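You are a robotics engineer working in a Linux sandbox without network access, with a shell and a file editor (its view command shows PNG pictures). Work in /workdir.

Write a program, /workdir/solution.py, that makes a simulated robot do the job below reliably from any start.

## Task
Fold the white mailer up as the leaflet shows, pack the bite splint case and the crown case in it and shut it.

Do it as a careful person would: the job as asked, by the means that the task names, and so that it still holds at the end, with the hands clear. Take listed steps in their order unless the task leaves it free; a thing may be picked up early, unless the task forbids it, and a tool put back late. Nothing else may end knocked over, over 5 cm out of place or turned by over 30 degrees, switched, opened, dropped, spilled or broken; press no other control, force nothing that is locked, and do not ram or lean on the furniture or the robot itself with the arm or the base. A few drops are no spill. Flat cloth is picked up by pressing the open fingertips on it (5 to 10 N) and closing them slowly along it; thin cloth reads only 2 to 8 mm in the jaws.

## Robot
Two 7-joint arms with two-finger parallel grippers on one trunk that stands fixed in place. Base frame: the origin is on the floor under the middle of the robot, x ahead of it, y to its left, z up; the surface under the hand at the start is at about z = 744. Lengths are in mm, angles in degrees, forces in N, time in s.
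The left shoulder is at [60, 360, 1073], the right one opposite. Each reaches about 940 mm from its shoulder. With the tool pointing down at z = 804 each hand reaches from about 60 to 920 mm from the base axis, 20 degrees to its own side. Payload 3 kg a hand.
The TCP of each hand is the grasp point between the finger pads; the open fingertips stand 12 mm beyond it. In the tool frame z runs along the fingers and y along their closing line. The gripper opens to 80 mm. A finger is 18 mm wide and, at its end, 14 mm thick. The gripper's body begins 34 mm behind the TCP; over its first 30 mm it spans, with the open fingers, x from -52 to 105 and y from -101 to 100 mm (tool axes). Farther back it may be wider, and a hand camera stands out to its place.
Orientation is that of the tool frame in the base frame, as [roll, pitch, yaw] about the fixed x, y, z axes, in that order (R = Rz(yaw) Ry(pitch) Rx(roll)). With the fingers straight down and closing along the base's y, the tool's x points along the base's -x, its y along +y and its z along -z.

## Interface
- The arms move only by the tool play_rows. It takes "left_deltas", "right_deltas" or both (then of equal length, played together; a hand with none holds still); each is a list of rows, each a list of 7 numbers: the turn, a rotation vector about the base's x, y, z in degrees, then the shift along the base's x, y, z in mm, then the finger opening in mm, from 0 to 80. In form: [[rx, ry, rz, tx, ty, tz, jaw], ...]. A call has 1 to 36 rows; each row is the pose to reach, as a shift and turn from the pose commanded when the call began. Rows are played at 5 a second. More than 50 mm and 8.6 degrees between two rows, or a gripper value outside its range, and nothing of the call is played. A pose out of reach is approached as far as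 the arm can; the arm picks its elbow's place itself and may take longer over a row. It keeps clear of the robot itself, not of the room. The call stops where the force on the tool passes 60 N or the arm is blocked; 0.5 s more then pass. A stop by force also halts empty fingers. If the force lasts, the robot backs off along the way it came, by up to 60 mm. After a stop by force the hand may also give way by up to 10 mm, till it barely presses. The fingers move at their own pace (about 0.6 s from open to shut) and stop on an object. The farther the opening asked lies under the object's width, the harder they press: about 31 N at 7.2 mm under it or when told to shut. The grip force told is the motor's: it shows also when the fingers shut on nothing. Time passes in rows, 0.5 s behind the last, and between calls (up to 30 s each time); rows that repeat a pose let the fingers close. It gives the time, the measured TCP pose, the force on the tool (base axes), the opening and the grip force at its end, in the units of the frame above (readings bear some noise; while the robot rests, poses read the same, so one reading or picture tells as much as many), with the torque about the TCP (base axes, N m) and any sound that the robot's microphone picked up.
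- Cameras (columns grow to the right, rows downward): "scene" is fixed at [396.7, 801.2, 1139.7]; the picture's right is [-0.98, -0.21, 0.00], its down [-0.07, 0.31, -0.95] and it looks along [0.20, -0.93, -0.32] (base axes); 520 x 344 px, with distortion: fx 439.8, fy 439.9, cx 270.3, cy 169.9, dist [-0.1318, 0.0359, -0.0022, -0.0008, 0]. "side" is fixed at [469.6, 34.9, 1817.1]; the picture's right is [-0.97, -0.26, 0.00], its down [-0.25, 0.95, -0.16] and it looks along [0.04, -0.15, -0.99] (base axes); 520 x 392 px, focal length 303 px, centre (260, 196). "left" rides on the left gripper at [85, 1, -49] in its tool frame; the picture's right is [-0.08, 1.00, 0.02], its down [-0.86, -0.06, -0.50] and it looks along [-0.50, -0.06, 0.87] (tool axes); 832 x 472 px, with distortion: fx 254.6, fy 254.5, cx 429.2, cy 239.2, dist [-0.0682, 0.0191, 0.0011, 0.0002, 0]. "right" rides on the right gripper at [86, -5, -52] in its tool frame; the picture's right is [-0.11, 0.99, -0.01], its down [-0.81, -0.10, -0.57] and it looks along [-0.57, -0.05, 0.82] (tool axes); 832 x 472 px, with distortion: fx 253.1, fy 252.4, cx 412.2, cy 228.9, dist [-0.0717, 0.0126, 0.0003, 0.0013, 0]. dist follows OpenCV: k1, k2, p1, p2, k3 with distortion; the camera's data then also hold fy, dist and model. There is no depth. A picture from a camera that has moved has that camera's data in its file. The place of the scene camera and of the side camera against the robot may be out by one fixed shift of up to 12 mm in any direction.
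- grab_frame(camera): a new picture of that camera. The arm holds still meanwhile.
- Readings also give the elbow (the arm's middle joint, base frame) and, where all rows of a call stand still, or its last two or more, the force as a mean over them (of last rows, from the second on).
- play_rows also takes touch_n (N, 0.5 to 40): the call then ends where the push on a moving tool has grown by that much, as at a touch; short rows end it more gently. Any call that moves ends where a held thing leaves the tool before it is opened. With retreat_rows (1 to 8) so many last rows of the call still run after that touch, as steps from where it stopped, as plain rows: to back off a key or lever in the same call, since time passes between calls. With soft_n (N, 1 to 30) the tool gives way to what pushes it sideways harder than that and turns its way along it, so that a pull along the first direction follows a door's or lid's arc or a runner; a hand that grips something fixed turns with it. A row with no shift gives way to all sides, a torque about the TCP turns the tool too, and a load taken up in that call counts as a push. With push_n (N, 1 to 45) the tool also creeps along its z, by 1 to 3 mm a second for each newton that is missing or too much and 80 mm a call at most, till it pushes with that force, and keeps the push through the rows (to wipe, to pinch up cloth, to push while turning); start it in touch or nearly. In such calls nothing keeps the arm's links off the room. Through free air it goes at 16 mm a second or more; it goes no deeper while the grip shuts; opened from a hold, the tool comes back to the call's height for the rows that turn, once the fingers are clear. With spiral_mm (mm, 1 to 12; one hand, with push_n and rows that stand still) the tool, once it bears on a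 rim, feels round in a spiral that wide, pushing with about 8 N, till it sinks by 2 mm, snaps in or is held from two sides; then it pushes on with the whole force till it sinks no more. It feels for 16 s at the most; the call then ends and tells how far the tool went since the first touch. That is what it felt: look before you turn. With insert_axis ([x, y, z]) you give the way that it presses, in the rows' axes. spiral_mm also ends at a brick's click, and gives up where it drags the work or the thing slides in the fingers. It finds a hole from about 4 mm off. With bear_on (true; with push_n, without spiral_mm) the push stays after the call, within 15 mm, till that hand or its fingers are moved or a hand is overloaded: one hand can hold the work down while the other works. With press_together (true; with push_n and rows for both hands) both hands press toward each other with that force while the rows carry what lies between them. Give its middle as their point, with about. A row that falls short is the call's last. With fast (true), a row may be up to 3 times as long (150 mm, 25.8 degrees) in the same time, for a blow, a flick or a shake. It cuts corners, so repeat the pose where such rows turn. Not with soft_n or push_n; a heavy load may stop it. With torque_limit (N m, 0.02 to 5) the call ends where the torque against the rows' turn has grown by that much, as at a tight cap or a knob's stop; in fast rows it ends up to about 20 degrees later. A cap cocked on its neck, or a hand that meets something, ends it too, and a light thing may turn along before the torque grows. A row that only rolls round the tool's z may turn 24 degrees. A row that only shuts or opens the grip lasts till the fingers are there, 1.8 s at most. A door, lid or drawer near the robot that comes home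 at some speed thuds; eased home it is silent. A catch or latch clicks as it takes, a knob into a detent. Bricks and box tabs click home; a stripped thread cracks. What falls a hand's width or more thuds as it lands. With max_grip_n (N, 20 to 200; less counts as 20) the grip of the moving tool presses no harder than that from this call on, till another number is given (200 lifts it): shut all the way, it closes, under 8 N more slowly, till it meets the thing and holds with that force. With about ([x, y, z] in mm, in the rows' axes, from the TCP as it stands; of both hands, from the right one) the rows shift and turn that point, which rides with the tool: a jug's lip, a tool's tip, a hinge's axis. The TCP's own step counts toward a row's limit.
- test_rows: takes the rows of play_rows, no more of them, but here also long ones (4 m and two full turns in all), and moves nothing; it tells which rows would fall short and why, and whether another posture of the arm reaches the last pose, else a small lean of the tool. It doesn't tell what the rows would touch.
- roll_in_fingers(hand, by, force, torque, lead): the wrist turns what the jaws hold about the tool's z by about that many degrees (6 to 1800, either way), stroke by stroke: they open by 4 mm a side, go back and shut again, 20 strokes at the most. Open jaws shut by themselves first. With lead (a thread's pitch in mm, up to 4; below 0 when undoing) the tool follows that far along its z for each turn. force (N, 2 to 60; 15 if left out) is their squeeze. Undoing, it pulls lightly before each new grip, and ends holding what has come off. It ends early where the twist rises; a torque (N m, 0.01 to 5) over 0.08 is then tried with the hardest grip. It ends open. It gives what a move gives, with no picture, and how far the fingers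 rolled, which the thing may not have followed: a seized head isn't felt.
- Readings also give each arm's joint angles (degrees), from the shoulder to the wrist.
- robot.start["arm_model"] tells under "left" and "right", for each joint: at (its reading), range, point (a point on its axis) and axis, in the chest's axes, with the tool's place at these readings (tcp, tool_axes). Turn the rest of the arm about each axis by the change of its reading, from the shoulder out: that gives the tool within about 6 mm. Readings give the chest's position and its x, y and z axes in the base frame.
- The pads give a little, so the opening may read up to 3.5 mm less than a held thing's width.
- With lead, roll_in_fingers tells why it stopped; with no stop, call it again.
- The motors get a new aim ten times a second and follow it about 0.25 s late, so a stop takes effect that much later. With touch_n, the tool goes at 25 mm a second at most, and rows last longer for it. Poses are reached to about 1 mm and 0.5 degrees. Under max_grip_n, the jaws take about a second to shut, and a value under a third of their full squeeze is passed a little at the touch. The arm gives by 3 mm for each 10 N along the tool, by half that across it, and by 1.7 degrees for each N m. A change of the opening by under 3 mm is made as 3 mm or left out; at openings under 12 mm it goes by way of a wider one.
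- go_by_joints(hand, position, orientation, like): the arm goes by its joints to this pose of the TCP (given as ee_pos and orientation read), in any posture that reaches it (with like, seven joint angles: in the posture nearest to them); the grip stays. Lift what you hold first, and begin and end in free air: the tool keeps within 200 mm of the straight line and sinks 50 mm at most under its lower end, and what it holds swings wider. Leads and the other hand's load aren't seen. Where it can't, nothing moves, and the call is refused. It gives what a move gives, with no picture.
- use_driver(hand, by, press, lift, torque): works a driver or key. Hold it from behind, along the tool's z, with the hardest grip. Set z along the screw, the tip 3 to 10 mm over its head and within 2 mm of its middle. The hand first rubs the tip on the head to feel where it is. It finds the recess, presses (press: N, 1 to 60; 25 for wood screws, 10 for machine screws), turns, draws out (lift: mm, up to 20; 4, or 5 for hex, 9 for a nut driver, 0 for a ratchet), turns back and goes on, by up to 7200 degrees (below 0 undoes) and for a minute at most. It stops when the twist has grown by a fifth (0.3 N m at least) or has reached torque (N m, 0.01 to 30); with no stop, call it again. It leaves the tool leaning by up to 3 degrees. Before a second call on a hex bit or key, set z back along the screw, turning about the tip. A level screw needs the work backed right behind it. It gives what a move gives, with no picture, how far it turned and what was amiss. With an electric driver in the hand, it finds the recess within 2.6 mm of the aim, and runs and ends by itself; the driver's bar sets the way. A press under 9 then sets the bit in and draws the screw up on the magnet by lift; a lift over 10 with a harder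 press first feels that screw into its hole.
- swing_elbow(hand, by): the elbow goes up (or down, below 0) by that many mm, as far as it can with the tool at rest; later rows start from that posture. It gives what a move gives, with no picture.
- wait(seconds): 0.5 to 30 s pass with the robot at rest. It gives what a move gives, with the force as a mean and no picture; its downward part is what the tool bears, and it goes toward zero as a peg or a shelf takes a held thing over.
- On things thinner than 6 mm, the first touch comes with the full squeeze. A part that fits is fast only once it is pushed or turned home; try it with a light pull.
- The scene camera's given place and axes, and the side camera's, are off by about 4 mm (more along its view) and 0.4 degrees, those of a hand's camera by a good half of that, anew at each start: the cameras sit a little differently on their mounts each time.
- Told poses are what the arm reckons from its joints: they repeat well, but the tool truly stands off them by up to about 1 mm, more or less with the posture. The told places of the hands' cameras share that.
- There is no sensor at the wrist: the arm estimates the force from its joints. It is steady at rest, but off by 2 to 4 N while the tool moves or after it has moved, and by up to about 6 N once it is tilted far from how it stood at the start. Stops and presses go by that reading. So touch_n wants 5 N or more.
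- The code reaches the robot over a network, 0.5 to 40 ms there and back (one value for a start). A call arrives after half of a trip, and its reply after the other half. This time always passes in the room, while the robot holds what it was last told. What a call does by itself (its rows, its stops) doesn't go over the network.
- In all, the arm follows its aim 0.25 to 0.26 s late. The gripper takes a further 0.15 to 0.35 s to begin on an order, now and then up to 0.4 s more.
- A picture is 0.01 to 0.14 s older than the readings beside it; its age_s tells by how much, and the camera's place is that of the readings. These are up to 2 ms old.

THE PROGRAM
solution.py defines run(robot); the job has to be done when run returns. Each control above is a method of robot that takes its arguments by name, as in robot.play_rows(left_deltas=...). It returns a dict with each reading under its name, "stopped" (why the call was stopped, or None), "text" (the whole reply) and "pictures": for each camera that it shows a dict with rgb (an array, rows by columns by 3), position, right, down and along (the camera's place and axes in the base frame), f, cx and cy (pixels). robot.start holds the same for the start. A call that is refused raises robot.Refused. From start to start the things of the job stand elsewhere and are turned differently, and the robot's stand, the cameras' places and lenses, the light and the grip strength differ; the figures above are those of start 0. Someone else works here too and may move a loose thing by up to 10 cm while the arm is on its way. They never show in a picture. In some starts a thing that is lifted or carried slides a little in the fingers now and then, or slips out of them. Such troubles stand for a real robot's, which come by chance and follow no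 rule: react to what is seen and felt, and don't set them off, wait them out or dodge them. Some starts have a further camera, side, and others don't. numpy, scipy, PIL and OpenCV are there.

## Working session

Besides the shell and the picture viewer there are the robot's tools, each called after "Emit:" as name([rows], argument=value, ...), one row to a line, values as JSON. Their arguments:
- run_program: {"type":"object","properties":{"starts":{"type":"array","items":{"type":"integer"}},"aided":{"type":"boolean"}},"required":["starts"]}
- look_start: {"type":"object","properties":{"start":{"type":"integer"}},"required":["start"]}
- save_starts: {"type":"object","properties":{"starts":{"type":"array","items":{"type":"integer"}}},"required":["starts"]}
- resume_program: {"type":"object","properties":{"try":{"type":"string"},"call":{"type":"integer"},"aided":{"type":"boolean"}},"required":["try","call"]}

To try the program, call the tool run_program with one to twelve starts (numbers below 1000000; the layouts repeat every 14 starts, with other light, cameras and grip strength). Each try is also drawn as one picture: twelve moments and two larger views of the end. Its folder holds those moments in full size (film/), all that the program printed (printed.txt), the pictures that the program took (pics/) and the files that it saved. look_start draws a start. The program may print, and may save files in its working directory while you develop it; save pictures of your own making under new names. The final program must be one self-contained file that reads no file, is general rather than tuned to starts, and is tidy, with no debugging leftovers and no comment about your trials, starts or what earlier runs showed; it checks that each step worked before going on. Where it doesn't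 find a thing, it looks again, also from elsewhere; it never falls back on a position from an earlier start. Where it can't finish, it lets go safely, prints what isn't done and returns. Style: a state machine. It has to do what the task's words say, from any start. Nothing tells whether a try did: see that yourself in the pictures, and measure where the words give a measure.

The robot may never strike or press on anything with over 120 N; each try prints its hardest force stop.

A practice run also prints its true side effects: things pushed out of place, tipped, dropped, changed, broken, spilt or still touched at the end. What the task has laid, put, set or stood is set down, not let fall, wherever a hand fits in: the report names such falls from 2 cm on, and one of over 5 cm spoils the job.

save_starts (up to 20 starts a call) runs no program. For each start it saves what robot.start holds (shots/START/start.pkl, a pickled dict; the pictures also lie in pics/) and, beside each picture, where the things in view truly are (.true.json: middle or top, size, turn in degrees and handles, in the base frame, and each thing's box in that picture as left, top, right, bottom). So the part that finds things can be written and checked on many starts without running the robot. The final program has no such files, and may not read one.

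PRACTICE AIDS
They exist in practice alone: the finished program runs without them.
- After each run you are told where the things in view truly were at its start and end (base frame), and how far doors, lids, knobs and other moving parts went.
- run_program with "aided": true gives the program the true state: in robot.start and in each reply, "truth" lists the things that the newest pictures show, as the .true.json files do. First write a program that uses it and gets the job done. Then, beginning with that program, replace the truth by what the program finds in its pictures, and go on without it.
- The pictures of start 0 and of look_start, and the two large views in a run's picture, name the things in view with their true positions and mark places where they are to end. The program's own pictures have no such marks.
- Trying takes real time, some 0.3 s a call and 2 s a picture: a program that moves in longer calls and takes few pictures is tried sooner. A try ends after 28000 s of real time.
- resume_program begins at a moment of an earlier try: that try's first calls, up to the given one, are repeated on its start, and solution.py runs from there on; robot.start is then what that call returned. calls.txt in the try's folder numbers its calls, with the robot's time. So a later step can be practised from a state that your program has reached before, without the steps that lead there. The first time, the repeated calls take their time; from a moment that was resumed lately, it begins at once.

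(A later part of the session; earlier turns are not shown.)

```bash
cd /workdir && cat p/c_vision.py p/d_plan.py
```

```text
# ---------------------------------------------------------------- seeing

TABLE_ABOUT = 744
LENS_SPREAD = np.array([2.5, 2.5, 2.5, 0.25, 0.25, 0.25, 0.5])  # shift, turn, edge blur in pixels


class View:
    """One picture of a hand camera. Colours are judged against the wood and greys in it."""

    def __init__(self, picture, hand, tool_pose, corrections):
        self.hand, self.corrections = hand, corrections
        self.place = np.array(picture["position"], float)
        self.axes = np.array([picture[k] for k in ("right", "down", "along")], float)
        self.focal = np.array([picture["f"], picture.get("fy", picture["f"])], float)
        self.centre = np.array([picture["cx"], picture["cy"]], float)
        self.distortion = np.array(picture.get("dist", np.zeros(5)), float)
        tcp, tool_axes = tool_pose
        self.finger_side = np.cross(tcp + tool_axes @ [11, 0, 15] - self.place, tool_axes[:, 1])

        red, green, blue = cv2.split(np.log(cv2.GaussianBlur(np.float32(picture["rgb"]), (0, 0), 0.7) + 6))
        self.light, warmth = np.exp(green) + np.exp(blue), red - blue
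        grey, wood = np.percentile(warmth, [10, 90])
        wood = max(wood, grey + 0.5)
        for _ in range(4):
            warm = warmth > (grey + wood) / 2
            if warm.any():
                grey, wood = np.median(warmth[~warm]), np.median(warmth[warm])
        self.warmth = (warmth - grey) / np.float32(wood - grey)  # 0 on card, 1 on wood
        self.wood = np.clip(self.warmth * 2.5 - 0.6, 0, 1)
        redness = red - green + 0.3 * warmth
        self.colours = {"bite splint case": redness - np.median(redness[warm]) > 0.22,
                        "crown case": warmth - grey < -0.3}

    def project(self, points, correction=None):
        correction = self.corrections[self.hand] if correction is None else correction
        seen = ((points - self.place) @ self.axes.T - correction[:3]) @ turn(correction[3:6], 1)
        x, y = (seen[..., k] / np.maximum(seen[..., 2], 1) for k in (0, 1))
        k1, k2, p1, p2, k3 = self.distortion
        r2 = np.minimum(x * x + y * y, 9)
        radial = 1 + r2 * (k1 + r2 * (k2 + r2 * k3)) + 2 * (p1 * y + p2 * x)
        return np.stack([x * radial + p2 * r2, y * radial + p1 * r2], axis=-1) * self.focal + self.centre

    def on_level(self, pixels, z):
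        """The points at height z that these pixels show."""
        correction = self.corrections[self.hand]
        ideal = cv2.undistortPoints(((pixels - self.centre) / self.focal).reshape(-1, 1, 2),
                                    np.eye(3), self.distortion).reshape(-1, 2)
        rays = np.column_stack([ideal, np.ones(len(ideal))]) @ turn(correction[3:6], -1) @ self.axes
        place = self.place + correction[:3] @ self.axes
        return place + rays * (z - place[2]) / np.minimum(rays[:, 2:], -0.05)

    @staticmethod
    def read(image, pixels):
        """The image's values at these pixels; nan outside it."""
        return ndimage.map_coordinates(image, [pixels[..., 1], pixels[..., 0]], order=1, cval=np.nan)

    def cover(self, mailer, panels):
        """An image that is 1 where these panels show."""
        image = np.zeros(self.wood.shape, np.float32)
        for panel in panels:
            corners = np.vstack([mailer.folded(panel, PANELS[panel][3], z) for z in (0, CARD)])
            pixels = self.project(mailer.to_base(corners)).clip(-1e4, 1e4)
            cv2.fillConvexPoly(image, cv2.convexHull(np.int32(pixels.round())), 1)
        return image

    def misfit(self, mailer, table):
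        """How much of the table around the mailer's side flaps shows, or is hidden, against expectation."""
        points = mailer.to_base(grid(np.arange(-240, 241, 3), np.arange(-60, 91, 3), 0))
        hidden = self.read(self.cover(mailer, PANELS), self.project(points))
        return np.nansum(np.abs(hidden - (self.read(self.warmth, self.project(points)) < 0.65)) * (table.margin(points) > 5))

    def wood_at(self, points):
        """1 where the table's wood shows at a point, 0 where it doesn't, nan where out of sight."""
        wood = self.read(self.wood, self.project(points))
        return np.where((points - self.place) @ self.finger_side > 0, np.nan, wood)


def outline_score(views, inner, outer):
    """Wood should show just outside the card's edges, and never inside them."""
    return sum(np.nansum(view.wood_at(outer) - 2 * view.wood_at(inner), axis=-1) for view in views)


def search(mailer, views, panels, shifts, turns, band):
    """The best of all poses that these shifts and turns give."""
    inner, outer = (mailer.rims(panels, 3 * band + 8, out) for out in (-band, band))
    shifts, best = shifts.reshape(-1, 1, 3), (-np.inf, None)
    for angle in turns:
        trial = Mailer(mailer.origin, wrap(mailer.yaw + angle), mailer.angles)
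        scores = outline_score(views, trial.to_base(inner) + shifts, trial.to_base(outer) + shifts)
        if scores.max() > best[0]:
            trial.origin += shifts[scores.argmax(), 0]
            best = scores.max(), trial
    return best[1]


def match_edges(mailer, view, panels, reach):
    """Pair points of the mailer's outline with the card-to-wood edges within reach of them.

    Gives the points, the edges' pixels, their outward directions and the pixels per mm.
    """
    def pixels(**shift):
        return view.project(mailer.to_base(mailer.rims(panels, 5, **shift)))

    middle = pixels()
    way = unit(pixels(along=1) - middle)
    out = np.column_stack([way[:, 1], -way[:, 0]])
    out *= np.sign(np.sum((pixels(out=1) - middle) * out, axis=1, keepdims=True))
    top_shows = np.sum((pixels(z=CARD) - middle) * out, axis=1, keepdims=True) > 0
    points = np.where(top_shows, mailer.rims(panels, 5, z=CARD), mailer.rims(panels, 5, z=0))
    sight = mailer.to_base(points) - view.place
    edge, scale = view.project(mailer.to_base(points)), view.focal[0] / np.maximum(sight @ view.axes[2], 1)

    free = (view.read(view.cover(mailer, PANELS), edge + out * (2 + 3 * scale[:, None])) < 0.1) & (sight @ view.finger_side < 0)
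    steps = np.arange(-reach, reach + 0.1, 0.5) * scale[:, None]

    def profile(image, shift):
        return view.read(image, edge[:, None] + out[:, None] * (steps + shift)[..., None])

    # Upright card takes on some of the wood's colour, so the edge is placed by brightness.
    card, wood = np.minimum(profile(view.warmth, -3), profile(view.warmth, -1.5)), profile(view.warmth, 3)
    drop = np.nan_to_num(profile(view.light, -1) - profile(view.light, 1))
    edges = (drop == ndimage.maximum_filter1d(drop, 3, mode="constant", cval=np.inf)) & (drop > 0.1 * profile(view.light, 1))
    edges &= (wood > np.maximum(0.55, card + 0.2)) & (np.abs(card - 0.2) < 0.5)
    rows = np.flatnonzero(free & edges.any(axis=1))
    nearest = np.where(edges, np.abs(steps), np.inf)[rows].argmin(axis=1)
    return points[rows], edge[rows] + out[rows] * steps[rows, nearest, None], out[rows], scale[rows]


def refine(mailer, views, panels, height=False, lenses=False):
    """Fit the pose to the edges; if asked, also the table's height or the cameras' mounting errors.

    Gives the fitted mailer and the length of outline that agrees with it.
    """
    corrections = views[0].corrections
    free = np.array([True, True, height, True] + [lenses] * 14)

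    def unpack(values):
        state = np.concatenate([mailer.origin, [mailer.yaw], *(corrections[hand] for hand in HANDS)])
        state[free] += values
        return Mailer(state[:3], state[3], mailer.angles), dict(zip(HANDS, state[4:].reshape(2, 7)))

    def misses(values):
        trial, lens = unpack(values)
        gaps = [(np.sum((view.project(trial.to_base(points), lens[view.hand]) - edge) * out, axis=1)
                 + lens[view.hand][6]) / scale for view, (points, edge, out, scale) in zip(views, matches)]
        return np.concatenate([0.01 * values, *(lens[hand] / LENS_SPREAD for hand in HANDS), *gaps])

    for reach in (10, 6, 3, 3):
        matches = [match_edges(mailer, view, panels, reach) for view in views]
        fit = least_squares(misses, np.zeros(free.sum()), loss="soft_l1", f_scale=reach / 4, diff_step=1e-3)
        mailer, lens = unpack(fit.x)
        corrections.update(lens)
    return mailer, 5 * np.sum(np.abs(fit.fun[free.sum() + 14:]) < 1.5)


def find_blank(views):
    """The flat blank, wherever it lies on the table, with the table's height."""
    mailer = Mailer([0, 0, TABLE_ABOUT], 0)
    anywhere = grid(np.arange(420, 900, 14), np.arange(-500, 501, 14), 0)
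    mailer = search(mailer, views, PANELS, anywhere, range(0, 360, 8), band=14)
    nearby = grid(np.arange(-15, 16, 5), np.arange(-15, 16, 5), 0)
    mailer = search(mailer, views, PANELS, np.array([nearby + z * Z for z in range(-24, 25, 8)]),
                    range(-6, 7, 2), band=6)
    mailer, agreeing = refine(mailer, views, PANELS, height=True)
    if agreeing < 700:
        raise Trouble("the flat mailer is not to be seen")
    return mailer


def crease_angle(mailer, views, panel, candidates):
    """The bend of a panel's crease that agrees best with the pictures."""
    carried = [panel]
    for name, (parent, *_) in PANELS.items():
        if parent in carried:
            carried.append(name)
    inner, outer = (np.array([mailer.to_base(mailer.bent(panel, angle).rims(carried, 4, out)) for angle in candidates])
                    for out in (-4, 4))
    scores, others = 0, [name for name in PANELS if name not in carried]
    for view in views:
        clear = view.read(view.cover(mailer, others), view.project((inner + outer) / 2)) < 0.5
        scores += np.nansum(clear * (view.wood_at(outer) - 2 * view.wood_at(inner)), axis=-1)
    return float(np.median(np.array(candidates)[scores > scores.max() - 1]))


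Case = namedtuple("Case", "place yaw length width")
CASE_SIZES = {"bite splint case": (78, 54, 20.5), "crown case": (50, 50, 18)}


def find_case(name, views, table):
    """The patch of the case's colour on the table that has most nearly the case's size, or None."""
    length, width, height = CASE_SIZES[name]
    found = []
    for view in views:
        patches = cv2.morphologyEx(np.uint8(view.colours[name]), cv2.MORPH_OPEN, np.ones((3, 3), np.uint8))
        patches = cv2.morphologyEx(patches, cv2.MORPH_CLOSE, np.ones((15, 15), np.uint8))
        for contour in cv2.findContours(patches, cv2.RETR_EXTERNAL, cv2.CHAIN_APPROX_SIMPLE)[0]:
            if cv2.contourArea(contour) < 100:
                continue
            outline = cv2.convexHull(contour)[:, 0]
            # A block's footprint is what its outline covers both at its foot and at its top.
            area, footprint = cv2.intersectConvexConvex(*(
                cv2.convexHull(np.float32(view.on_level(outline, table.height + z)[:, :2])) for z in (0, height)))
            if area < 500:
                continue
            middle, sides, yaw = cv2.minAreaRect(footprint)
            case = Case(np.array([*middle, table.height]), yaw + 90 * (sides[0] < sides[1]), max(sides), min(sides))
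            misfit = np.abs(np.log([case.length / length, case.width / width])).sum()
            if misfit < 0.6 and table.margin(case.place) > -10:
                found.append((misfit + np.linalg.norm(case.place - view.place) / 1000, case))
    return min(found, key=lambda item: item[0])[1] if found else None


class Table:
    """The table's outline and height, and what stands on it besides the things of the job."""

    CELL = 8

    def __init__(self, views, mailer):
        self.height = mailer.origin[2]
        self.cells = grid(np.arange(280, 1120, self.CELL), np.arange(-800, 801, self.CELL), self.height)
        seen = np.array([view.wood_at(self.cells) for view in views])
        self.bare = np.sign((seen > 0.5).sum(axis=0) - 1.1 * (seen < 0.5).sum(axis=0))
        self.bare[outside_by(self.cells, mailer.to_base(BLANK)) < 10] = 0
        self.outline = max((self.rectangle(yaw) for yaw in range(-35, 36)), key=lambda fit: fit[0])[1]
        self.distances = None

    def rectangle(self, yaw):
        """The rectangle so turned that holds the most wood and the least else; its far side is out of reach."""
        within = self.cells[..., 0] < 950
        x, y, _ = (self.cells[within] @ turn(Z, yaw)).T
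        xs, ys = np.arange(0, 1400, 4), np.arange(-1200, 1200, 4)
        beyond = np.histogram2d(x, y, (xs, ys), weights=self.bare[within])[0][::-1].cumsum(axis=0)[::-1].cumsum(axis=1)
        gain = beyond - np.minimum.accumulate(beyond, axis=1) + 0.01 * xs[:-1, None]
        near, left = np.unravel_index(gain.argmax(), gain.shape)
        right = left - beyond[near, left::-1].argmin()
        return gain.max(), np.array(list(product((xs[near], xs[-1]), ys[[left + 1, right + 1]], (0,)))) @ turn(Z, -yaw)

    def note_obstacles(self, cases):
        taken = (self.bare < 0) & (self.margin(self.cells) > 20)
        for case in cases:
            taken &= np.linalg.norm(self.cells - case.place, axis=-1) > case.length / 2 + 25
        self.distances = ndimage.distance_transform_edt(~ndimage.binary_opening(taken, np.ones((3, 3)))) * self.CELL

    def margin(self, points):
        """How far inside the table's edge the points lie."""
        return -outside_by(points, self.outline)

    def room(self, points):
        """How far the points lie from the nearest obstacle."""
        index = np.moveaxis((points - self.cells[0, 0])[..., :2] / self.CELL, -1, 0)
        return ndimage.map_coordinates(self.distances, index, order=1, mode="nearest")


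# ---------------------------------------------------------------- making room on the table

SHOULDERS = {"left": np.array([60, 360, 0]), "right": np.array([60, -360, 0])}
REACH = 785  # level distance from the shoulder, with the fingers straight down at the table
WORK_X, WORK_YAW = 590, -90  # the blank is folded here, with its front wall toward the robot
PULL = 40  # the mailer is drawn this much nearer once its front wall is up
PIVOT = np.array([0, 50, 0])  # the blank needs the least room when it turns about this point
NOTCH = np.array([136, 57, 0])  # the inside corner between an ear and a side flap


def stretch(hand, points):
    return np.linalg.norm((points - SHOULDERS[hand])[..., :2], axis=-1)


def nearer_hand(point):
    return min(HANDS, key=lambda hand: stretch(hand, point))


def route(mailer, goal, turning_y):
    """The blank's poses on its way: it slides to where it has room, turns, and slides into place."""
    swing = wrap(goal.yaw - mailer.yaw)
    start, end = mailer.to_base(PIVOT), goal.to_base(PIVOT)
    stations = np.array([[start[0], start[1], 0], [end[0] - abs(swing) / 3, turning_y, 0],
                         [end[0], turning_y, swing], [end[0], end[1], swing]])
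    poses = [mailer]
    for a, b in zip(stations, stations[1:]):
        for x, y, angle in np.linspace(a, b, 1 + int(np.ceil(np.linalg.norm((b - a) * [1, 1, 3]) / 12)))[1:]:
            yaw = mailer.yaw + angle
            poses.append(Mailer([x, y, start[2]] - turn(Z, yaw) @ PIVOT, yaw))
    return poses


def arrived(poses):
    return np.abs(poses[-1].to_base(BLANK) - poses[0].to_base(BLANK)).max() < 14


def best_stroke(poses):
    """The blank is moved between two fingertips in opposite notches.

    Gives the right hand's notch that gets farthest along the poses, and how many of them it covers.
    """
    strokes = []
    for signs in product((1, -1), (1, -1), (0,)):
        notch = NOTCH * signs
        right, left = (np.array([pose.to_base(s * 1.12 * notch) for pose in poses]) for s in (1, -1))
        slack = np.min([REACH - stretch("right", right), REACH - stretch("left", left),
                        3 * (86 - np.abs(wrap(bearing((left - right).T) - 90)))], axis=0)
        count = int(np.cumprod(slack > 0).sum())
        strokes.append((count, slack[:max(count, 1)].min(), notch))
    count, _, notch = max(strokes, key=lambda stroke: stroke[:2])
    return notch, count


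def stroke_count(poses):
    count = best_stroke(poses)[1]
    if count == len(poses):
        return 1
    return 1 + stroke_count(poses[count - 1:]) if count > 1 else np.inf


def in_the_way(points, radius, poses):
    """Whether a thing of that radius at these points would meet the blank, the box or a hand."""
    goal = poses[-1]
    low_hands = goal.to_base([(x, y, 0) for x in (-345, 345) for y in (-PULL - 30, -PULL + 22)])
    blocked = (outside_by(points, low_hands) < radius)
    blocked |= np.linalg.norm((points - goal.to_base(-PULL * Y))[..., :2], axis=-1) < 270
    for pose in poses[::-2]:
        blocked |= outside_by(points, pose.to_base(BLANK)) < radius + (18 if pose is goal else 8)
    return blocked


def parking_places(cases, poses, table):
    """New places for the cases that are in the way or hard to reach; None if there are none."""
    places, others = {}, [case.place for case in cases.values()]
    for name, case in cases.items():
        hand, radius = nearer_hand(case.place), np.hypot(case.length, case.width) / 2 - 3
        if stretch(hand, case.place) < REACH and not in_the_way(case.place, radius, poses):
            continue
        spots = table.cells[::2, ::2].reshape(-1, 3)
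        spots = spots[(stretch(hand, spots) < REACH - 15) & (table.margin(spots) > radius + 12) & (table.room(spots) > 85)]
        spots = spots[~in_the_way(spots, radius + 10, poses)]
        for other in others:
            if other is not case.place:
                spots = spots[np.linalg.norm(spots - other, axis=1) > 130]
        if not len(spots):
            return None
        ease = np.minimum(table.margin(spots), radius + 50) - 0.3 * np.linalg.norm(spots - case.place, axis=1)
        places[name] = spots[ease.argmax()]
        others.append(places[name])
    return places


Plan = namedtuple("Plan", "cost poses parking")


def plan_layout(mailer, cases, table):
    """Where to fold the mailer, by which way it gets there, and which cases have to move first."""
    supported = [(s * x, y, 0) for s in (-1, 1) for x, y in ((80, -PULL - 50), (235, -PULL), (235, 0))]
    plans = []
    for x, y in product((0, 20, 40), range(-150, 151, 30)):
        goal = Mailer([WORK_X + x, y, mailer.origin[2]], WORK_YAW)
        overhang = max(0, 8 - table.margin(goal.to_base(supported)).min())
        for turning_y in np.linspace(y, mailer.to_base(PIVOT)[1], 3):
            poses = route(mailer, goal, turning_y)
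            rooms = [table.room(pose.to_base(BLANK)).min() for pose in poses]
            cost = 2 * x + abs(y) + 10 * overhang + 20 * (min(rooms[0], 16) - min(*rooms, 16))
            cost += 0.02 * abs(turning_y - y) + 50 * min(stroke_count(poses), 50) * (not arrived(poses))
            if all(cost < plan.cost for plan in plans):
                parking = parking_places(cases, poses, table)
                if parking is not None:
                    plans.append(Plan(cost + 20 * len(parking), poses, parking))
    if not plans:
        raise Trouble("there is no room on the table to fold the mailer")
    return min(plans, key=lambda plan: plan.cost)
```

```bash
cd /workdir && ./lg 2; ls runs | tail -20
```

```text
#### 049_start3
 [survey 0 t0]
  case bite  err -1.3,-6.2 y1 -2.6,1.3
  case crown err -6.2,0.6 y-2 -3.0,-6.0
  plan 102 590,30,738 from 574,277,738 -147 @-3.8,2.5,-2.8 y0.3 {'crown': '776,-176'}
  case crown err -5.9,1.0 y-0 -3.5,-6.2 [survey 20 t36]
  case bite  err -1.3,-6.5 y-0 -2.9,1.5
  case crown err -6.3,1.6 y-2 -2.7,-8.2
  plan 82 590,30,738 from 574,277,738 -147 @-4.0,2.3,-2.8 y0.3 {} [survey 36 t72]
  plan 30 590,30,735 from 588,32,735 -90 @0.6,3.1,0.5 y0.2 {} [calibrate 42 t78] [crease_ears 64 t122] .1195 .1255 .1385 .1395 .1530
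  measure right back ear 105.0 94.7 .1615
  measure right back ear 109.0 94.6
crease ears: an ear does not stay up [crease_ears 176 t436] .1600
  measure right back ear 106.0 94.6 .1645
  measure right back ear 107.0 94.6
  look 221 moved -4.7,2.0 -0.2 L 1665 @-0.0,1.7,0.3 y-0.4
  measure right back ear 107.0 94.6
crease ears: an ear does not stay up [crease_ears 238 t605] .1605
  measure right back ear 108.0 94.6 .1645
  measure right back ear 106.0 94.6 .1650
  measure right back ear 107.0 94.5
crease ears: an ear does not stay up
Not done: the step 'crease ears' and all that follows it. The mailer is not packed and shut.
END t774 bite  -474,7,10 y-13 crown 237,180,9 y10

#### 049_start5
 [survey 0 t0]
  plan 151 590,30,749 from 615,46,749 -156 @1.7,0.4,-0.9 y-0.3 {} [survey 16 t33]
  plan 30 590,30,749 from 593,30,749 -90 @0.3,-1.9,-0.5 y-0.1 {} [calibrate 22 t38] [crease_ears 44 t82] .1230 .1345 .1465 .1535 .1640
  measure left back ear 89.0 95.3
  measure right back ear 101.0 93.3 [raise_front_wall 121 t292] .1220
  look 140 moved 0.4,1.8 -0.2 L 665 @-0.5,0.0,0.1 y0.3 F=26
  look 157 moved 1.0,1.1 0.3 L 1360 @-0.3,-0.0,0.1 y-0.1 F=54 [raise_back_wall 157 t370]
  look 160 moved 0.3,0.3 -0.1 L 955 @-0.6,-0.3,0.1 y0.1 F=54
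  look 174 moved -1.1,0.2 1.0 L 550 @0.5,-1.5,0.1 y0.0 F=54 B=15
  look 186 moved -0.0,0.3 0.1 L 530 @-0.4,-1.8,0.1 y-0.1 F=54 B=24
  look 197 moved 0.0,-0.5 -0.9 L 695 @-0.4,-0.3,0.1 y0.8 F=54 B=87 [roll_first_side 203 t478]
  look 205 moved -1.1,-1.1 0.2 L 590 @0.7,0.8,0.1 y0.6 F=92 B=87
  side left flat [580, 1991, 2157] [84.0, 86.0]
  NOTE 217 roll_over:1132 stopped in row 9 (left hand): the held thing left the tool
  NOTE 223 press_tabs_home:1144 stopped in row 6 (left hand): the held thing left the tool
  NOTE 227 press_tabs_home:1143 heard: click, click
  NOTE 227 press_tabs_home:1143 stopped in row 11 (left hand): the force on the tool passed its limit at 69 N (the readings are from after the stop)
rolling the left wall: stopped in row 11 (left hand): the force on the tool passed its limit at 69 N (the readings are from after the stop)
  NOTE 230 go_home:726 stopped in row 1 (left hand): the held thing left the tool
  look 234 moved -22.9,-86.5 28.8 L 230 @-101.0,-31.4,226.1 y-88.1 TILT2 F=86 B=83 RFe=81 RBe=80 Lt=75 Li=105
  side left rolled [885, 836, 737] [54.0, 90.0] [roll_second_side 236 t554]
  look 239 moved 0.0,0.0 0.0 L 170 @-97.5,-162.7,225.1 y-60.1 TILT2 F=86 B=83 RFe=81 RBe=80 Lt=75 Li=106
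roll second side: the mailer is not where it was [roll_second_side 239 t557]
  look 242 moved 0.0,0.0 0.0 L 175 @-95.7,-163.7,226.1 y-60.1 TILT2 F=86 B=83 RFe=81 RBe=80 Lt=75 Li=106
roll second side: the mailer is not where it was [roll_second_side 242 t560]
  look 245 moved 0.0,0.0 0.0 L 165 @-96.6,-163.2,226.1 y-60.1 TILT2 F=86 B=83 RFe=81 RBe=80 Lt=74 Li=106
roll second side: the mailer is not where it was
Not done: the step 'roll second side' and all that follows it. The mailer is not packed and shut.
END t562 F=86 B=83 RFe=81 RBe=80 Lt=74 Li=106 bite  407,-116,11 y-39 crown -165,289,10 y40

033_start5
034_start5
035_start5
036_start5
037_start5
038_start5
040_start5
041_start3
041_start5
042_start3
042_start5
043_start3
044_start3
044_start5
045_start3
046_start3
047_start3
048_start3
049_start3
049_start5
```

```bash
cd /workdir && ./tr 205 240 049_start5
```

```text
  206 lift_side_flap:1094 |l -243.8,-4.0,69.9 F -1,-0,0 w0.0 e310,1349 j22,-11 |r 136.3,1.8,5.1 F -2,-6,35 w0.0 e278,1290 j17,9 | F=92 B=87 @0.7,0.8,0.1 y0.6
  207 lift_side_flap:1095 |l -243.7,-3.5,14.9 F -1,-0,1 w0.0 e295,1320 j21,-10 |r 136.4,1.8,5.1 F -2,-5,34 w0.0 e278,1290 j17,9 | F=92 B=87 @0.7,0.8,0.1 y0.6
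  208 lift_side_flap:1096 |l -230.8,-3.3,0.5 F -13,-1,6 w0.0 e287,1310 j22,-9 |r 136.4,1.8,5.1 F -2,-5,33 w0.0 e278,1290 j17,9 | F=92 B=87 @0.7,0.8,0.1 y0.6
  209 lift_side_flap:1097 |l -208.7,-2.7,42.8 F -5,-0,0 w0.0 e319,1334 j11,2 |r 136.4,1.9,5.0 F -0,-6,34 w0.0 e278,1290 j16,9 | Lt=13 Li=36 @1.7,0.8,0.1 y0.6
  210 lift_side_flap:1098 |l -208.5,-2.8,42.9 F -5,-0,0 w0.0 e319,1334 j11,2 |r 136.4,2.0,5.0 F -1,-6,34 w0.0 e278,1290 j16,9 | Lt=14 Li=37 @1.7,0.8,0.1 y0.6
  211 lift_side_flap:1099 |l -234.6,-3.7,36.4 F 1,-2,-1 w0.0 e318,1333 j13,-2 |r 136.0,2.1,5.2 F -1,-6,34 w0.0 e278,1290 j16,9 | F=92 B=87 Li=17 @1.7,0.8,0.1 y0.6
  212 roll_over:1121 |l -237.6,-3.7,9.7 F -1,1,1 w0.0 e364,1314 j-7,15 |r 136.0,2.1,5.2 F -0,-5,34 w0.0 e278,1290 j16,9 | F=92 B=87 Li=17 @1.7,0.8,0.1 y0.6
  213 roll_over:1122 |l -137.4,-3.5,74.3 F -3,0,0 w59.8 e342,1339 j-4,22 |r 135.9,2.3,5.1 F -2,-5,35 w0.0 e278,1290 j16,9 | RFe=97 Lo=55 Lt=14 Li=62 @1.7,0.8,0.1 y0.6
  214 roll_over:1122 |l -81.1,-3.6,67.3 F -6,0,2 w62.8 e322,1328 j2,23 |r 136.0,2.3,5.1 F -2,-5,35 w0.0 e278,1290 j16,9 | F=92 RFe=97 Lt=15 Li=61 @1.7,0.8,0.1 y0.6
  215 roll_over:1132 |l -61.9,-3.6,62.0 F -1,1,2 w65.6 e314,1321 j4,22 |r 136.1,2.3,5.1 F -2,-5,35 w0.0 e278,1290 j16,9 | F=92 Lt=16 Li=73 @1.7,0.8,0.1 y0.6
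  216 roll_over:1132 |l -66.8,-3.3,35.5 F -0,1,2 w49.0 e291,1311 j13,14 |r 136.3,2.2,5.2 F -1,-6,35 w0.0 e279,1290 j16,10 | F=92 B=87 Lt=13 Li=113 @1.7,0.8,0.1 y0.6
  NOTE 217 roll_over:1132 stopped in row 9 (left hand): the held thing left the tool; the commanded pose is now the measured one
  217 roll_over:1132 |l -76.1,-3.2,28.9 F 1,2,-1 w23.2 e247,1309 j31,-4 |r 136.3,2.3,5.2 F -1,-6,35 w0.0 e279,1290 j16,10 | F=92 B=87 Lt=19 Li=137 @1.7,0.8,0.1 y0.6
  218 roll_over:1132 |l -76.3,-3.3,28.8 F 5,2,0 w23.2 e248,1309 j31,-4 |r 136.3,2.3,5.2 F -1,-6,36 w0.0 e279,1290 j16,9 | B=87 Lt=20 Li=137 @1.7,0.8,0.1 y0.6
  219 roll_over:1132 |l -79.5,-3.5,28.3 F 9,2,0 w16.2 e238,1308 j35,-8 |r 136.4,2.2,5.2 F -1,-6,35 w0.0 e279,1290 j16,10 | B=87 Lt=34 Li=133 @1.7,0.8,0.1 y0.6
  220 press_tabs_home:1141 |l -82.5,-4.1,25.7 F 7,2,1 w14.6 e239,1307 j35,-7 |r 136.3,2.1,5.2 F -1,-6,35 w0.0 e279,1290 j16,10 | B=87 Lt=47 Li=126 @1.7,0.8,0.1 y0.6
  221 press_tabs_home:1142 |l -82.6,-4.0,25.1 F 6,1,2 w10.6 e239,1306 j34,-7 |r 136.2,2.1,5.2 F -1,-6,35 w0.0 e279,1290 j16,10 | B=87 Lt=52 Li=124 @1.7,0.8,0.1 y0.6
  222 press_tabs_home:1143 |l -83.1,-3.4,22.5 F -1,-10,36 w10.4 e237,1305 j35,-8 |r 136.3,2.0,5.2 F 0,-5,34 w0.0 e279,1289 j16,10 | B=87 Lt=67 Li=112 @1.7,0.8,0.1 y0.6
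  NOTE 223 press_tabs_home:1144 stopped in row 6 (left hand): the held thing left the tool; the commanded pose is now the measured one
  223 press_tabs_home:1144 |l -83.6,-3.8,22.6 F 1,2,-0 w9.6 e238,1305 j35,-7 |r 136.1,2.2,5.1 F 0,-7,35 w0.0 e279,1290 j16,10 | B=87 Lt=67 Li=113 @1.7,0.8,0.1 y0.6
  224 press_tabs_home:1144 |l -82.6,-3.1,28.3 F 1,-1,-5 w9.8 e239,1308 j35,-8 |r 137.9,2.5,4.9 F 2,-7,36 w0.0 e280,1290 j16,10 | B=87 Lt=66 Li=114 Ro=2 @1.7,1.8,3.1 y0.6 TILT2
  225 press_tabs_home:1141 |l -86.2,-2.3,26.1 F 3,0,-2 w14.4 e240,1307 j34,-8 |r 136.2,2.8,5.1 F -1,-5,35 w0.0 e278,1289 j16,9 | Lt=60 Li=120 @1.7,1.8,0.1 y0.6
  226 press_tabs_home:1142 |l -84.7,-2.0,25.9 F 5,1,-2 w10.8 e240,1307 j35,-8 |r 136.1,2.9,5.1 F -1,-5,36 w0.0 e278,1289 j16,9 | B=87 Lt=60 Li=120 @0.7,1.8,0.1 y0.6
  NOTE 227 press_tabs_home:1143 heard: click, click
  NOTE 227 press_tabs_home:1143 stopped in row 11 (left hand): the force on the tool passed its limit at 69 N (the readings are from after the stop); the commanded pose is now the measured o
  227 press_tabs_home:1143 |l -83.9,0.3,20.3 F -2,1,3 w10.4 e239,1303 j34,-7 | B=87 @0.7,2.8,0.1 y-0.4
rolling the left wall: stopped in row 11 (left hand): the force on the tool passed its limit at 69 N (the readings are from after the stop); the commanded pose is now the measured one
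  228 withdraw:772 |l -85.2,-1.8,109.4 F -1,2,-12 w16.4 e265,1347 j37,-10 |r 135.0,5.0,9.1 F 1,-0,8 w0.0 e282,1292 j15,10 | RFe=80 RBe=78 Lt=61 Li=119 Ro=15 Rt=6 Ri=4 @-23.3,2.0,48.1 y1.6 TI
  229 withdraw:773 |l -84.1,-0.5,261.6 F -1,0,-2 w9.2 e313,1384 j36,-10 | B=86 Lt=78 Li=103 Ro=-121 Rt=3 Ri=3 @1.7,0.8,231.1 y0.6 TILT2
  NOTE 230 go_home:726 stopped in row 1 (left hand): the held thing left the tool; the commanded pose is now the measured one
  230 go_home:726 |l -86.1,-4.3,257.1 F 1,2,-1 w9.2 e315,1385 j36,-10 | F=87 B=83 Lt=76 Li=105 Ro=-121 Rt=2 Ri=2 @-1.3,-5.2,223.1 y-1.4
  231 go_home:726 |l -140.0,-90.2,260.0 F -0,2,-2 w9.2 e370,1399 j36,-11 | F=87 B=83 RFe=81 RBe=80 Lt=75 Li=105 @-96.3,-162.6,225.1 y-59.4 TILT2
  232 go_home:728 |l -140.0,-89.8,260.4 F -0,-1,-2 w9.2 e353,1400 j21,4 | F=87 B=83 RFe=81 RBe=80 Lt=75 Li=105 @-96.3,-162.6,226.1 y-59.4 TILT2
  233 go_home:728 | F=86 B=83 RFe=81 RBe=80 Lt=75 Li=105 @-96.3,-162.6,226.1 y-59.4 TILT2
  look 234 moved -22.9,-86.5 28.8 L 230 @-101.0,-31.4,226.1 y-88.1 TILT2 F=86 B=83 RFe=81 RBe=80 Lt=75 Li=105
  side left rolled [885, 836, 737] [54.0, 90.0]
  235 roll_first_side:1038 |r 182.7,2.4,24.4 F -1,-0,-2 w0.0 e283,1301 j16,10 | F=86 B=83 RFe=81 RBe=80 Lt=75 Li=105 @-101.0,-31.4,226.1 y-88.1 TILT2
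  236 roll_first_side:1039 |r 182.7,-8.2,74.1 F -1,-1,-2 w0.0 e295,1332 j14,12 | F=86 B=83 RFe=81 RBe=80 Lt=75 Li=105 @-101.0,-31.4,226.1 y-88.1 TILT2
== roll_second_side call 236 t554
  237 go_home:726 |l -140.0,-89.7,259.6 F -1,-0,-1 w9.2 e387,1380 j26,15 |r 139.4,-90.2,260.1 F 0,1,-1 w0.0 e325,1398 j8,24 | F=86 B=83 RFe=81 RBe=80 Lt=75 Li=106 @-97.5,-162.7,225.1 y-60.1 
  look 239 moved 0.0,0.0 0.0 L 170 @-97.5,-162.7,225.1 y-60.1 TILT2 F=86 B=83 RFe=81 RBe=80 Lt=75 Li=106
roll second side: the mailer is not where it was
== roll_second_side call 239 t557
  240 go_home:726 |l -139.6,-90.4,260.2 F -1,0,-2 w9.2 e387,1380 j26,16 |r 140.5,-89.5,260.1 F -0,-1,-1 w0.0 e325,1397 j8,24 | F=86 B=83 RFe=81 RBe=80 Lt=75 Li=106 @-95.7,-163.7,226.1 y-60.1
  look 242 moved 0.0,0.0 0.0 L 175 @-95.7,-163.7,226.1 y-60.1 TILT2 F=86 B=83 RFe=81 RBe=80 Lt=75 Li=106
roll second side: the mailer is not where it was
== roll_second_side call 242 t560
```

```bash
cd /workdir && ./tr 64 142 049_start3 | grep -v go_home | sed -E 's/ e[0-9-]+,[0-9]+ j[0-9-]+,[0-9-]+//g' | cut -c1-150
```

```text
  look 67 moved 0.3,-0.0 -0.0 L 1195 @0.3,1.6,0.3 y0.2 
  measure left front ear 1.0 0.0
  measure right front ear 3.0 0.0
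  measure left back ear 0.0 0.2
  measure right back ear 2.0 0.0
  68 crease_ear:941 |l -190.0,-83.9,80.2 F 1,-1,1 w0.0 |r 131.7,-88.2,82.7 F 0,1,2 w23.9 |  @0.3,1.6,0.3 y0.2
  69 crease_ear:942 |l -157.1,-83.9,15.5 F 2,-1,1 w0.0 |r 36.2,-88.2,18.9 F 1,2,1 w23.9 |  @0.3,1.6,0.3 y0.2
  70 crease_ear:944 |r 36.6,-87.8,5.9 F 1,1,1 w23.9 |  @0.3,1.6,0.3 y0.2
  71 crease_ear:945 |r 33.0,-85.7,5.2 F 5,-3,30 w23.9 |  @-2.7,3.6,0.3 y0.2
  72 crease_ear:947 |l -151.2,-83.0,0.2 F -13,1,4 w0.0 |r 34.2,-85.0,5.5 F 8,-1,30 w23.9 |  @-1.7,4.6,0.3 y0.2
  73 crease_ear:948 |l -133.2,-83.0,35.8 F -9,-2,10 w0.0 |r 34.5,-84.9,5.5 F 10,-1,30 w23.9 | LFe=48 @-0.7,4.6,0.3 y0.2
  74 crease_ear:949 |l -132.8,-83.0,36.2 F -9,-2,10 w0.0 |r 34.5,-84.9,5.5 F 9,-1,30 w23.9 | LFe=49 @-0.7,4.6,0.3 y0.2
  75 crease_ear:950 |l -157.3,-84.4,38.6 F 2,-1,3 w0.0 |r 33.3,-84.8,5.4 F 6,-0,30 w23.9 | LFe=25 @-2.7,4.6,0.3 y0.2
  76 crease_ear:951 |l -147.5,-83.9,8.0 F 1,-1,1 w0.0 |r 33.1,-84.7,5.4 F 5,-1,30 w23.9 | LFe=25 @-2.7,4.6,0.3 y0.2
  77 crease_ear:952 |l -62.0,-83.7,13.8 F 1,1,4 w0.0 |r 33.1,-84.7,5.4 F 5,0,30 w23.9 | LFe=158 @-2.7,4.6,0.3 y0.2
  78 crease_ear:954 |l -62.0,-83.9,13.8 F 2,1,3 w0.0 |r 33.1,-84.7,5.4 F 5,0,29 w23.9 | LFe=158 @-2.7,4.6,0.3 y0.2
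  79 crease_ear:955 |l -180.1,-83.7,86.0 F 3,1,3 w0.0 |r 32.8,-84.4,5.6 F 4,0,29 w23.9 | @-2.7,4.6,0.3 y0.2
  80 crease_ear:956 |r 133.5,-91.2,89.4 F 1,2,0 w23.9 | @-2.7,2.6,0.3 y0.2
  look 85 moved -2.2,1.4 0.0 L 1255 @-0.5,1.1,0.3 y0.2
  86 crease_ear:941 |l -132.0,-88.7,82.8 F 0,-0,2 w23.9 |r 188.4,-84.1,79.4 F 1,0,1 w0.0 | @-0.5,1.1,0.3 y0.2
  87 crease_ear:942 |l -37.0,-88.1,18.3 F 2,1,2 w23.9 |r 156.0,-84.0,15.1 F 2,0,1 w0.0 | @-0.5,1.1,0.3 y0.2
  88 crease_ear:944 |l -37.1,-88.1,6.2 F 2,0,2 w23.9 | @-0.5,1.1,0.3 y0.2
  89 crease_ear:945 |l -34.3,-85.8,5.3 F -3,-6,30 w23.9 | @2.5,4.1,0.3 y0.2
  90 crease_ear:947 |l -35.0,-85.4,5.3 F -4,-3,29 w23.9 |r 151.0,-83.8,0.2 F 16,1,5 w0.0 | @1.5,4.1,0.3 y0.2
  91 crease_ear:948 |l -36.0,-85.2,5.1 F -7,-2,28 w23.9 |r 131.8,-83.0,36.2 F 11,-1,9 w0.0 | RFe=49 @0.5,4.1,0.3 y0.2
  92 crease_ear:949 |l -36.0,-85.1,5.1 F -7,-2,28 w23.9 |r 131.6,-82.9,36.4 F 10,-2,10 w0.0 | RFe=49 @0.5,4.1,0.3 y0.2
  93 crease_ear:950 |l -34.3,-84.9,5.4 F -5,-2,30 w23.9 |r 156.2,-84.3,38.0 F 1,-0,1 w0.0 | RFe=25 @2.5,5.1,0.3 y0.2
  94 crease_ear:951 |l -34.1,-84.8,5.4 F -3,-3,31 w23.9 |r 146.8,-84.0,8.1 F 1,2,1 w0.0 | RFe=25 @2.5,5.1,0.3 y0.2
  95 crease_ear:952 |l -34.0,-84.8,5.4 F -3,-3,31 w23.9 |r 61.3,-84.4,13.2 F 1,0,2 w0.0 | RFe=159 @2.5,5.1,0.3 y0.2
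  96 crease_ear:954 |l -33.9,-84.8,5.4 F -3,-3,31 w23.9 |r 61.5,-84.3,13.3 F 1,1,2 w0.0 | RFe=158 @2.5,5.1,0.3 y0.2
  97 crease_ear:955 |l -33.9,-84.8,5.4 F -3,-3,31 w23.9 |r 179.7,-83.9,86.4 F -0,-1,1 w0.0 | @2.5,5.1,0.3 y0.2
  98 crease_ear:956 |l -132.4,-91.4,89.4 F 2,-0,1 w23.9 | @1.5,3.1,0.3 y0.2
  look 103 moved 2.0,2.1 -0.0 L 1385 @-0.5,1.1,0.3 y0.2
  104 crease_ear:941 |l -188.4,84.6,79.6 F 1,-0,3 w0.0 |r 131.1,88.7,82.8 F -0,1,1 w23.9 |  @-0.5,1.1,0.3 y0.2
  105 crease_ear:942 |l -156.2,85.2,14.9 F -1,-0,2 w0.0 |r 35.9,88.4,17.2 F 0,-0,2 w23.9 |  @-0.5,1.1,0.3 y0.2
  106 crease_ear:944 |r 36.0,88.5,5.6 F 1,1,3 w23.9 |  @-0.5,1.1,0.3 y0.2
  107 crease_ear:945 |r 31.5,92.4,5.3 F 6,-3,27 w23.9 |  @-4.5,5.1,0.3 y0.2
  108 crease_ear:947 |l -147.6,85.3,2.4 F -8,-1,7 w0.0 |r 31.5,92.7,5.3 F 6,-3,28 w23.9 |  @-4.5,6.1,0.3 y0.2
  109 crease_ear:948 |l -128.4,83.6,31.7 F 1,2,1 w0.0 |r 31.4,92.7,5.3 F 5,-3,29 w23.9 | @-4.5,6.1,0.3 y0.2
  110 crease_ear:949 |l -128.5,83.7,31.7 F 1,2,1 w0.0 |r 31.3,92.8,5.3 F 5,-3,29 w23.9 | @-4.5,6.1,0.3 y0.2
  111 crease_ear:950 |l -156.2,84.4,36.9 F 2,-1,2 w0.0 |r 31.3,92.8,5.3 F 5,-3,28 w23.9 |  @-4.5,6.1,0.3 y0.2
  112 crease_ear:951 |l -146.6,84.9,8.0 F -0,0,0 w0.0 |r 31.2,92.9,5.3 F 5,-3,29 w23.9 |  @-5.5,6.1,0.3 y0.2
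  113 crease_ear:952 |l -60.4,84.5,11.6 F 2,-1,0 w0.0 |r 31.1,92.9,5.3 F 5,-3,29 w23.9 | @-5.5,6.1,0.3 y0.2
  114 crease_ear:954 |l -60.4,84.5,11.8 F 2,-1,0 w0.0 |r 31.0,93.1,5.1 F 5,-3,29 w23.9 | @-5.5,6.1,0.3 y0.2
  115 crease_ear:955 |l -179.5,83.7,84.8 F 0,-1,-1 w0.0 |r 31.0,93.1,5.1 F 4,-2,28 w23.9 |  @-5.5,6.1,0.3 y0.2
  116 crease_ear:956 |r 131.9,83.4,84.5 F 0,-0,1 w23.9 | @-4.5,3.1,0.3 y0.2
  look 121 moved -4.3,1.7 -0.1 L 1395 @-0.2,1.4,0.3 y0.4
  122 crease_ear:941 |l -132.0,87.3,82.5 F 0,-0,1 w23.9 |r 188.7,84.0,80.2 F 1,0,1 w0.0 |  @-0.2,1.4,0.3 y0.4
  123 crease_ear:942 |l -36.8,87.3,17.7 F 2,1,3 w23.9 |r 157.1,83.7,15.4 F 1,0,0 w0.0 |  @-0.2,1.4,0.3 y0.4
  124 crease_ear:944 |l -36.7,87.9,5.8 F 2,1,1 w23.9 |  @-0.2,1.4,0.3 y0.4
  125 crease_ear:945 |l -32.5,91.7,5.0 F -5,-5,28 w23.9 |  @3.8,4.4,0.3 y0.4
  126 crease_ear:947 |l -33.9,93.0,5.0 F -5,-3,29 w23.9 |r 152.0,84.6,0.2 F 14,-1,5 w0.0 |  @2.8,6.4,0.3 y0.4
  127 crease_ear:948 |l -34.2,93.2,5.0 F -6,-2,29 w23.9 |r 132.3,85.1,37.1 F 9,-1,9 w0.0 | RBe=50 @2.8,6.4,0.3 y0.4
  128 crease_ear:949 |l -34.2,93.2,5.0 F -6,-2,29 w23.9 |r 132.3,85.1,37.1 F 9,-1,9 w0.0 | RBe=50 @2.8,6.4,0.3 y0.4
  129 crease_ear:950 |l -33.6,93.2,5.0 F -4,-2,29 w23.9 |r 157.2,84.0,37.7 F 1,1,-0 w0.0 | RBe=26 @2.8,6.4,0.3 y0.4
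  130 crease_ear:951 |l -33.0,93.2,4.8 F -3,-2,28 w23.9 |r 147.3,83.8,8.0 F 1,1,1 w0.0 | RBe=26 @2.8,6.4,0.3 y0.4
  131 crease_ear:952 |l -32.8,93.3,4.8 F -4,-2,30 w23.9 |r 62.4,84.1,13.1 F 1,3,3 w0.0 | RBe=159 @3.8,6.4,0.3 y0.4
  132 crease_ear:954 |l -32.6,93.3,4.8 F -4,-2,30 w23.9 |r 62.5,83.8,12.9 F 1,2,3 w0.0 | RBe=159 @3.8,6.4,0.3 y0.4
  133 crease_ear:955 |l -32.6,93.3,4.8 F -3,-2,30 w23.9 |r 180.6,84.3,85.0 F -0,-0,0 w0.0 | @3.8,6.4,0.3 y0.4
  134 crease_ear:956 |l -131.5,84.2,86.8 F 1,-1,0 w23.9 | @3.8,3.4,0.3 y0.4
  look 139 moved 3.6,2.0 0.2 L 1530 @0.2,1.3,0.3 y0.2
  measure left front ear 95.0 93.6
  measure right front ear 97.0 94.1
  measure left back ear 1.0 0.0
  measure right back ear 105.0 94.7
  140 crease_ear:941 |l -189.1,83.8,79.9 F 0,-0,2 w0.0 |r 131.5,88.3,82.0 F -0,0,1 w23.9 | @0.2,1.3,0.3 y0.2
  141 crease_ear:942 |l -157.1,83.2,15.3 F 0,0,1 w0.0 |r 36.4,88.9,17.9 F 1,1,1 w23.9 | @0.2,1.3,0.3 y0.2
  142 crease_ear:944 |r 35.8,88.1,5.7 F 1,2,0 w23.9 | @0.2,1.3,0.3 y0.2
```

```bash
cd /workdir && for r in 043_start3 045_start3; do grep -E "^==|look|NOTE" runs/$r/log.txt | sed -n '/roll_first/,$p' | sed -E 's/ [LR][FB]e=9[2-6]//g' | cut -c1-130; done
```

```text
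== roll_first_side call 206 t491
  look 208 moved -2.9,-3.5 -2.1 L 725 @0.6,1.8,0.4 y0.1 F=82 RBe=101
  look 238 moved 11.0,4.3 2.1 L 680 @0.6,-1.8,0.4 y-1.0 F=86 B=87 RFe=102 LBe=86 RBe=119
  NOTE 254 press_tabs_home:1110 heard: click, click
== roll_second_side call 259 t619
  look 262 moved 3.8,-1.2 -2.4 L 970 @0.8,0.4,0.4 y0.4
  look 268 moved 0.8,4.5 -1.0 L 650 @0.9,-2.0,0.4 y1.4 F=87 B=87
  NOTE 282 roll_over:1100 stopped in row 3 (right hand): the held thing left the tool; the commanded pose is now the measured one
  NOTE 289 press_tabs_home:1111 heard: click, click
== pack call 293 t689
  look 296 moved 0.2,3.6 1.8 L 765 @0.6,-6.5,0.4 y-0.4 
== pack call 308 t716
  look 311 moved 0.0,-0.5 -0.0 L 890 @0.6,-6.1,0.4 y-0.4 
== pack call 327 t756
  look 330 moved -0.0,2.9 -3.0 L 955 @0.6,-4.9,0.4 y0.6 
== pack call 344 t787
  look 347 moved -0.6,4.8 0.5 L 795 @1.1,-8.7,0.4 y0.1 
== crease_wings call 347 t789
  look 350 moved -0.2,-1.2 0.6 L 1090 @1.2,-7.5,0.4 y-0.6 
  look 372 moved -1.5,1.3 0.5 L 930 @1.5,-7.9,0.4 y-0.1 Lw=96
== crease_tuck_flap call 391 t892
  look 394 moved -0.2,2.6 0.3 L 860 @0.5,-7.6,0.4 y-0.4 Lw=96 Rw=96 Li=88
== shut call 417 t949
  look 420 moved -1.6,2.0 0.6 L 750 @1.0,-7.7,0.4 y-1.0 tuck=49 Lw=96 Rw=92 Li=88
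== inspect call 437 t1000
  look 441 moved -4.4,-3.9 -3.9 L 1365 @1.1,0.0,0.4 y0.9 lid=78 tuck=98 Lw=96 Rw=92 Li=88
== roll_first_side call 216 t501
  look 218 moved -1.6,0.3 -0.2 L 1025 @1.3,1.6,0.4 y0.4 F=92
  NOTE 237 press_tabs_home:1112 heard: click, click
== roll_second_side call 241 t563
  look 244 moved 0.9,-2.9 0.7 L 1665 @-0.5,0.5,0.4 y-0.3
  look 250 moved 0.9,1.5 0.0 L 1070 @-0.4,0.9,0.4 y-0.3
  NOTE 263 roll_over:1101 stopped in row 4 (right hand): the held thing left the tool; the commanded pose is now the measured one
  NOTE 275 press_tabs_home:1111 heard: click, click
== pack call 280 t645
  look 283 moved 1.0,-2.0 -0.6 L 1580 @0.6,0.9,0.4 y0.3 
== pack call 309 t690
  look 314 moved -0.7,-0.0 0.0 L 1620 @0.4,0.9,0.4 y0.3 
== pack call 332 t726
  look 335 moved -0.9,0.1 -0.1 L 1575 @0.2,0.8,0.4 y0.4 
== crease_wings call 335 t728
  look 338 moved 0.2,0.0 0.0 L 1570 @0.1,0.8,0.4 y0.4 
  look 358 moved -0.2,2.1 -0.5 L 1570 @0.2,0.7,0.4 y-0.1 Lw=95
== crease_tuck_flap call 375 t821
  look 378 moved -0.3,1.6 0.3 L 1670 @0.4,1.0,0.4 y0.6 Lw=95 Rw=95 Li=88
== shut call 399 t879
  look 402 moved -0.0,2.4 -0.6 L 1640 @-0.5,0.6,0.4 y0.1 tuck=47 Lw=95 Rw=95 Li=88
== inspect call 419 t930
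  look 423 moved -4.0,2.7 -2.1 L 1200 @0.3,1.8,0.4 y0.3 lid=54 tuck=58 Lw=95 Rw=95 Li=88
== inspect call 423 t941
  look 427 moved 0.2,0.1 -0.1 L 1060 @0.1,1.7,0.4 y0.3 lid=54 tuck=58 Lw=95 Rw=95 Li=88
== inspect call 427 t951
  look 431 moved -0.1,-0.2 -0.1 L 985 @0.2,1.9,0.4 y0.4 lid=54 tuck=58 Lw=95 Rw=95 Li=88
```

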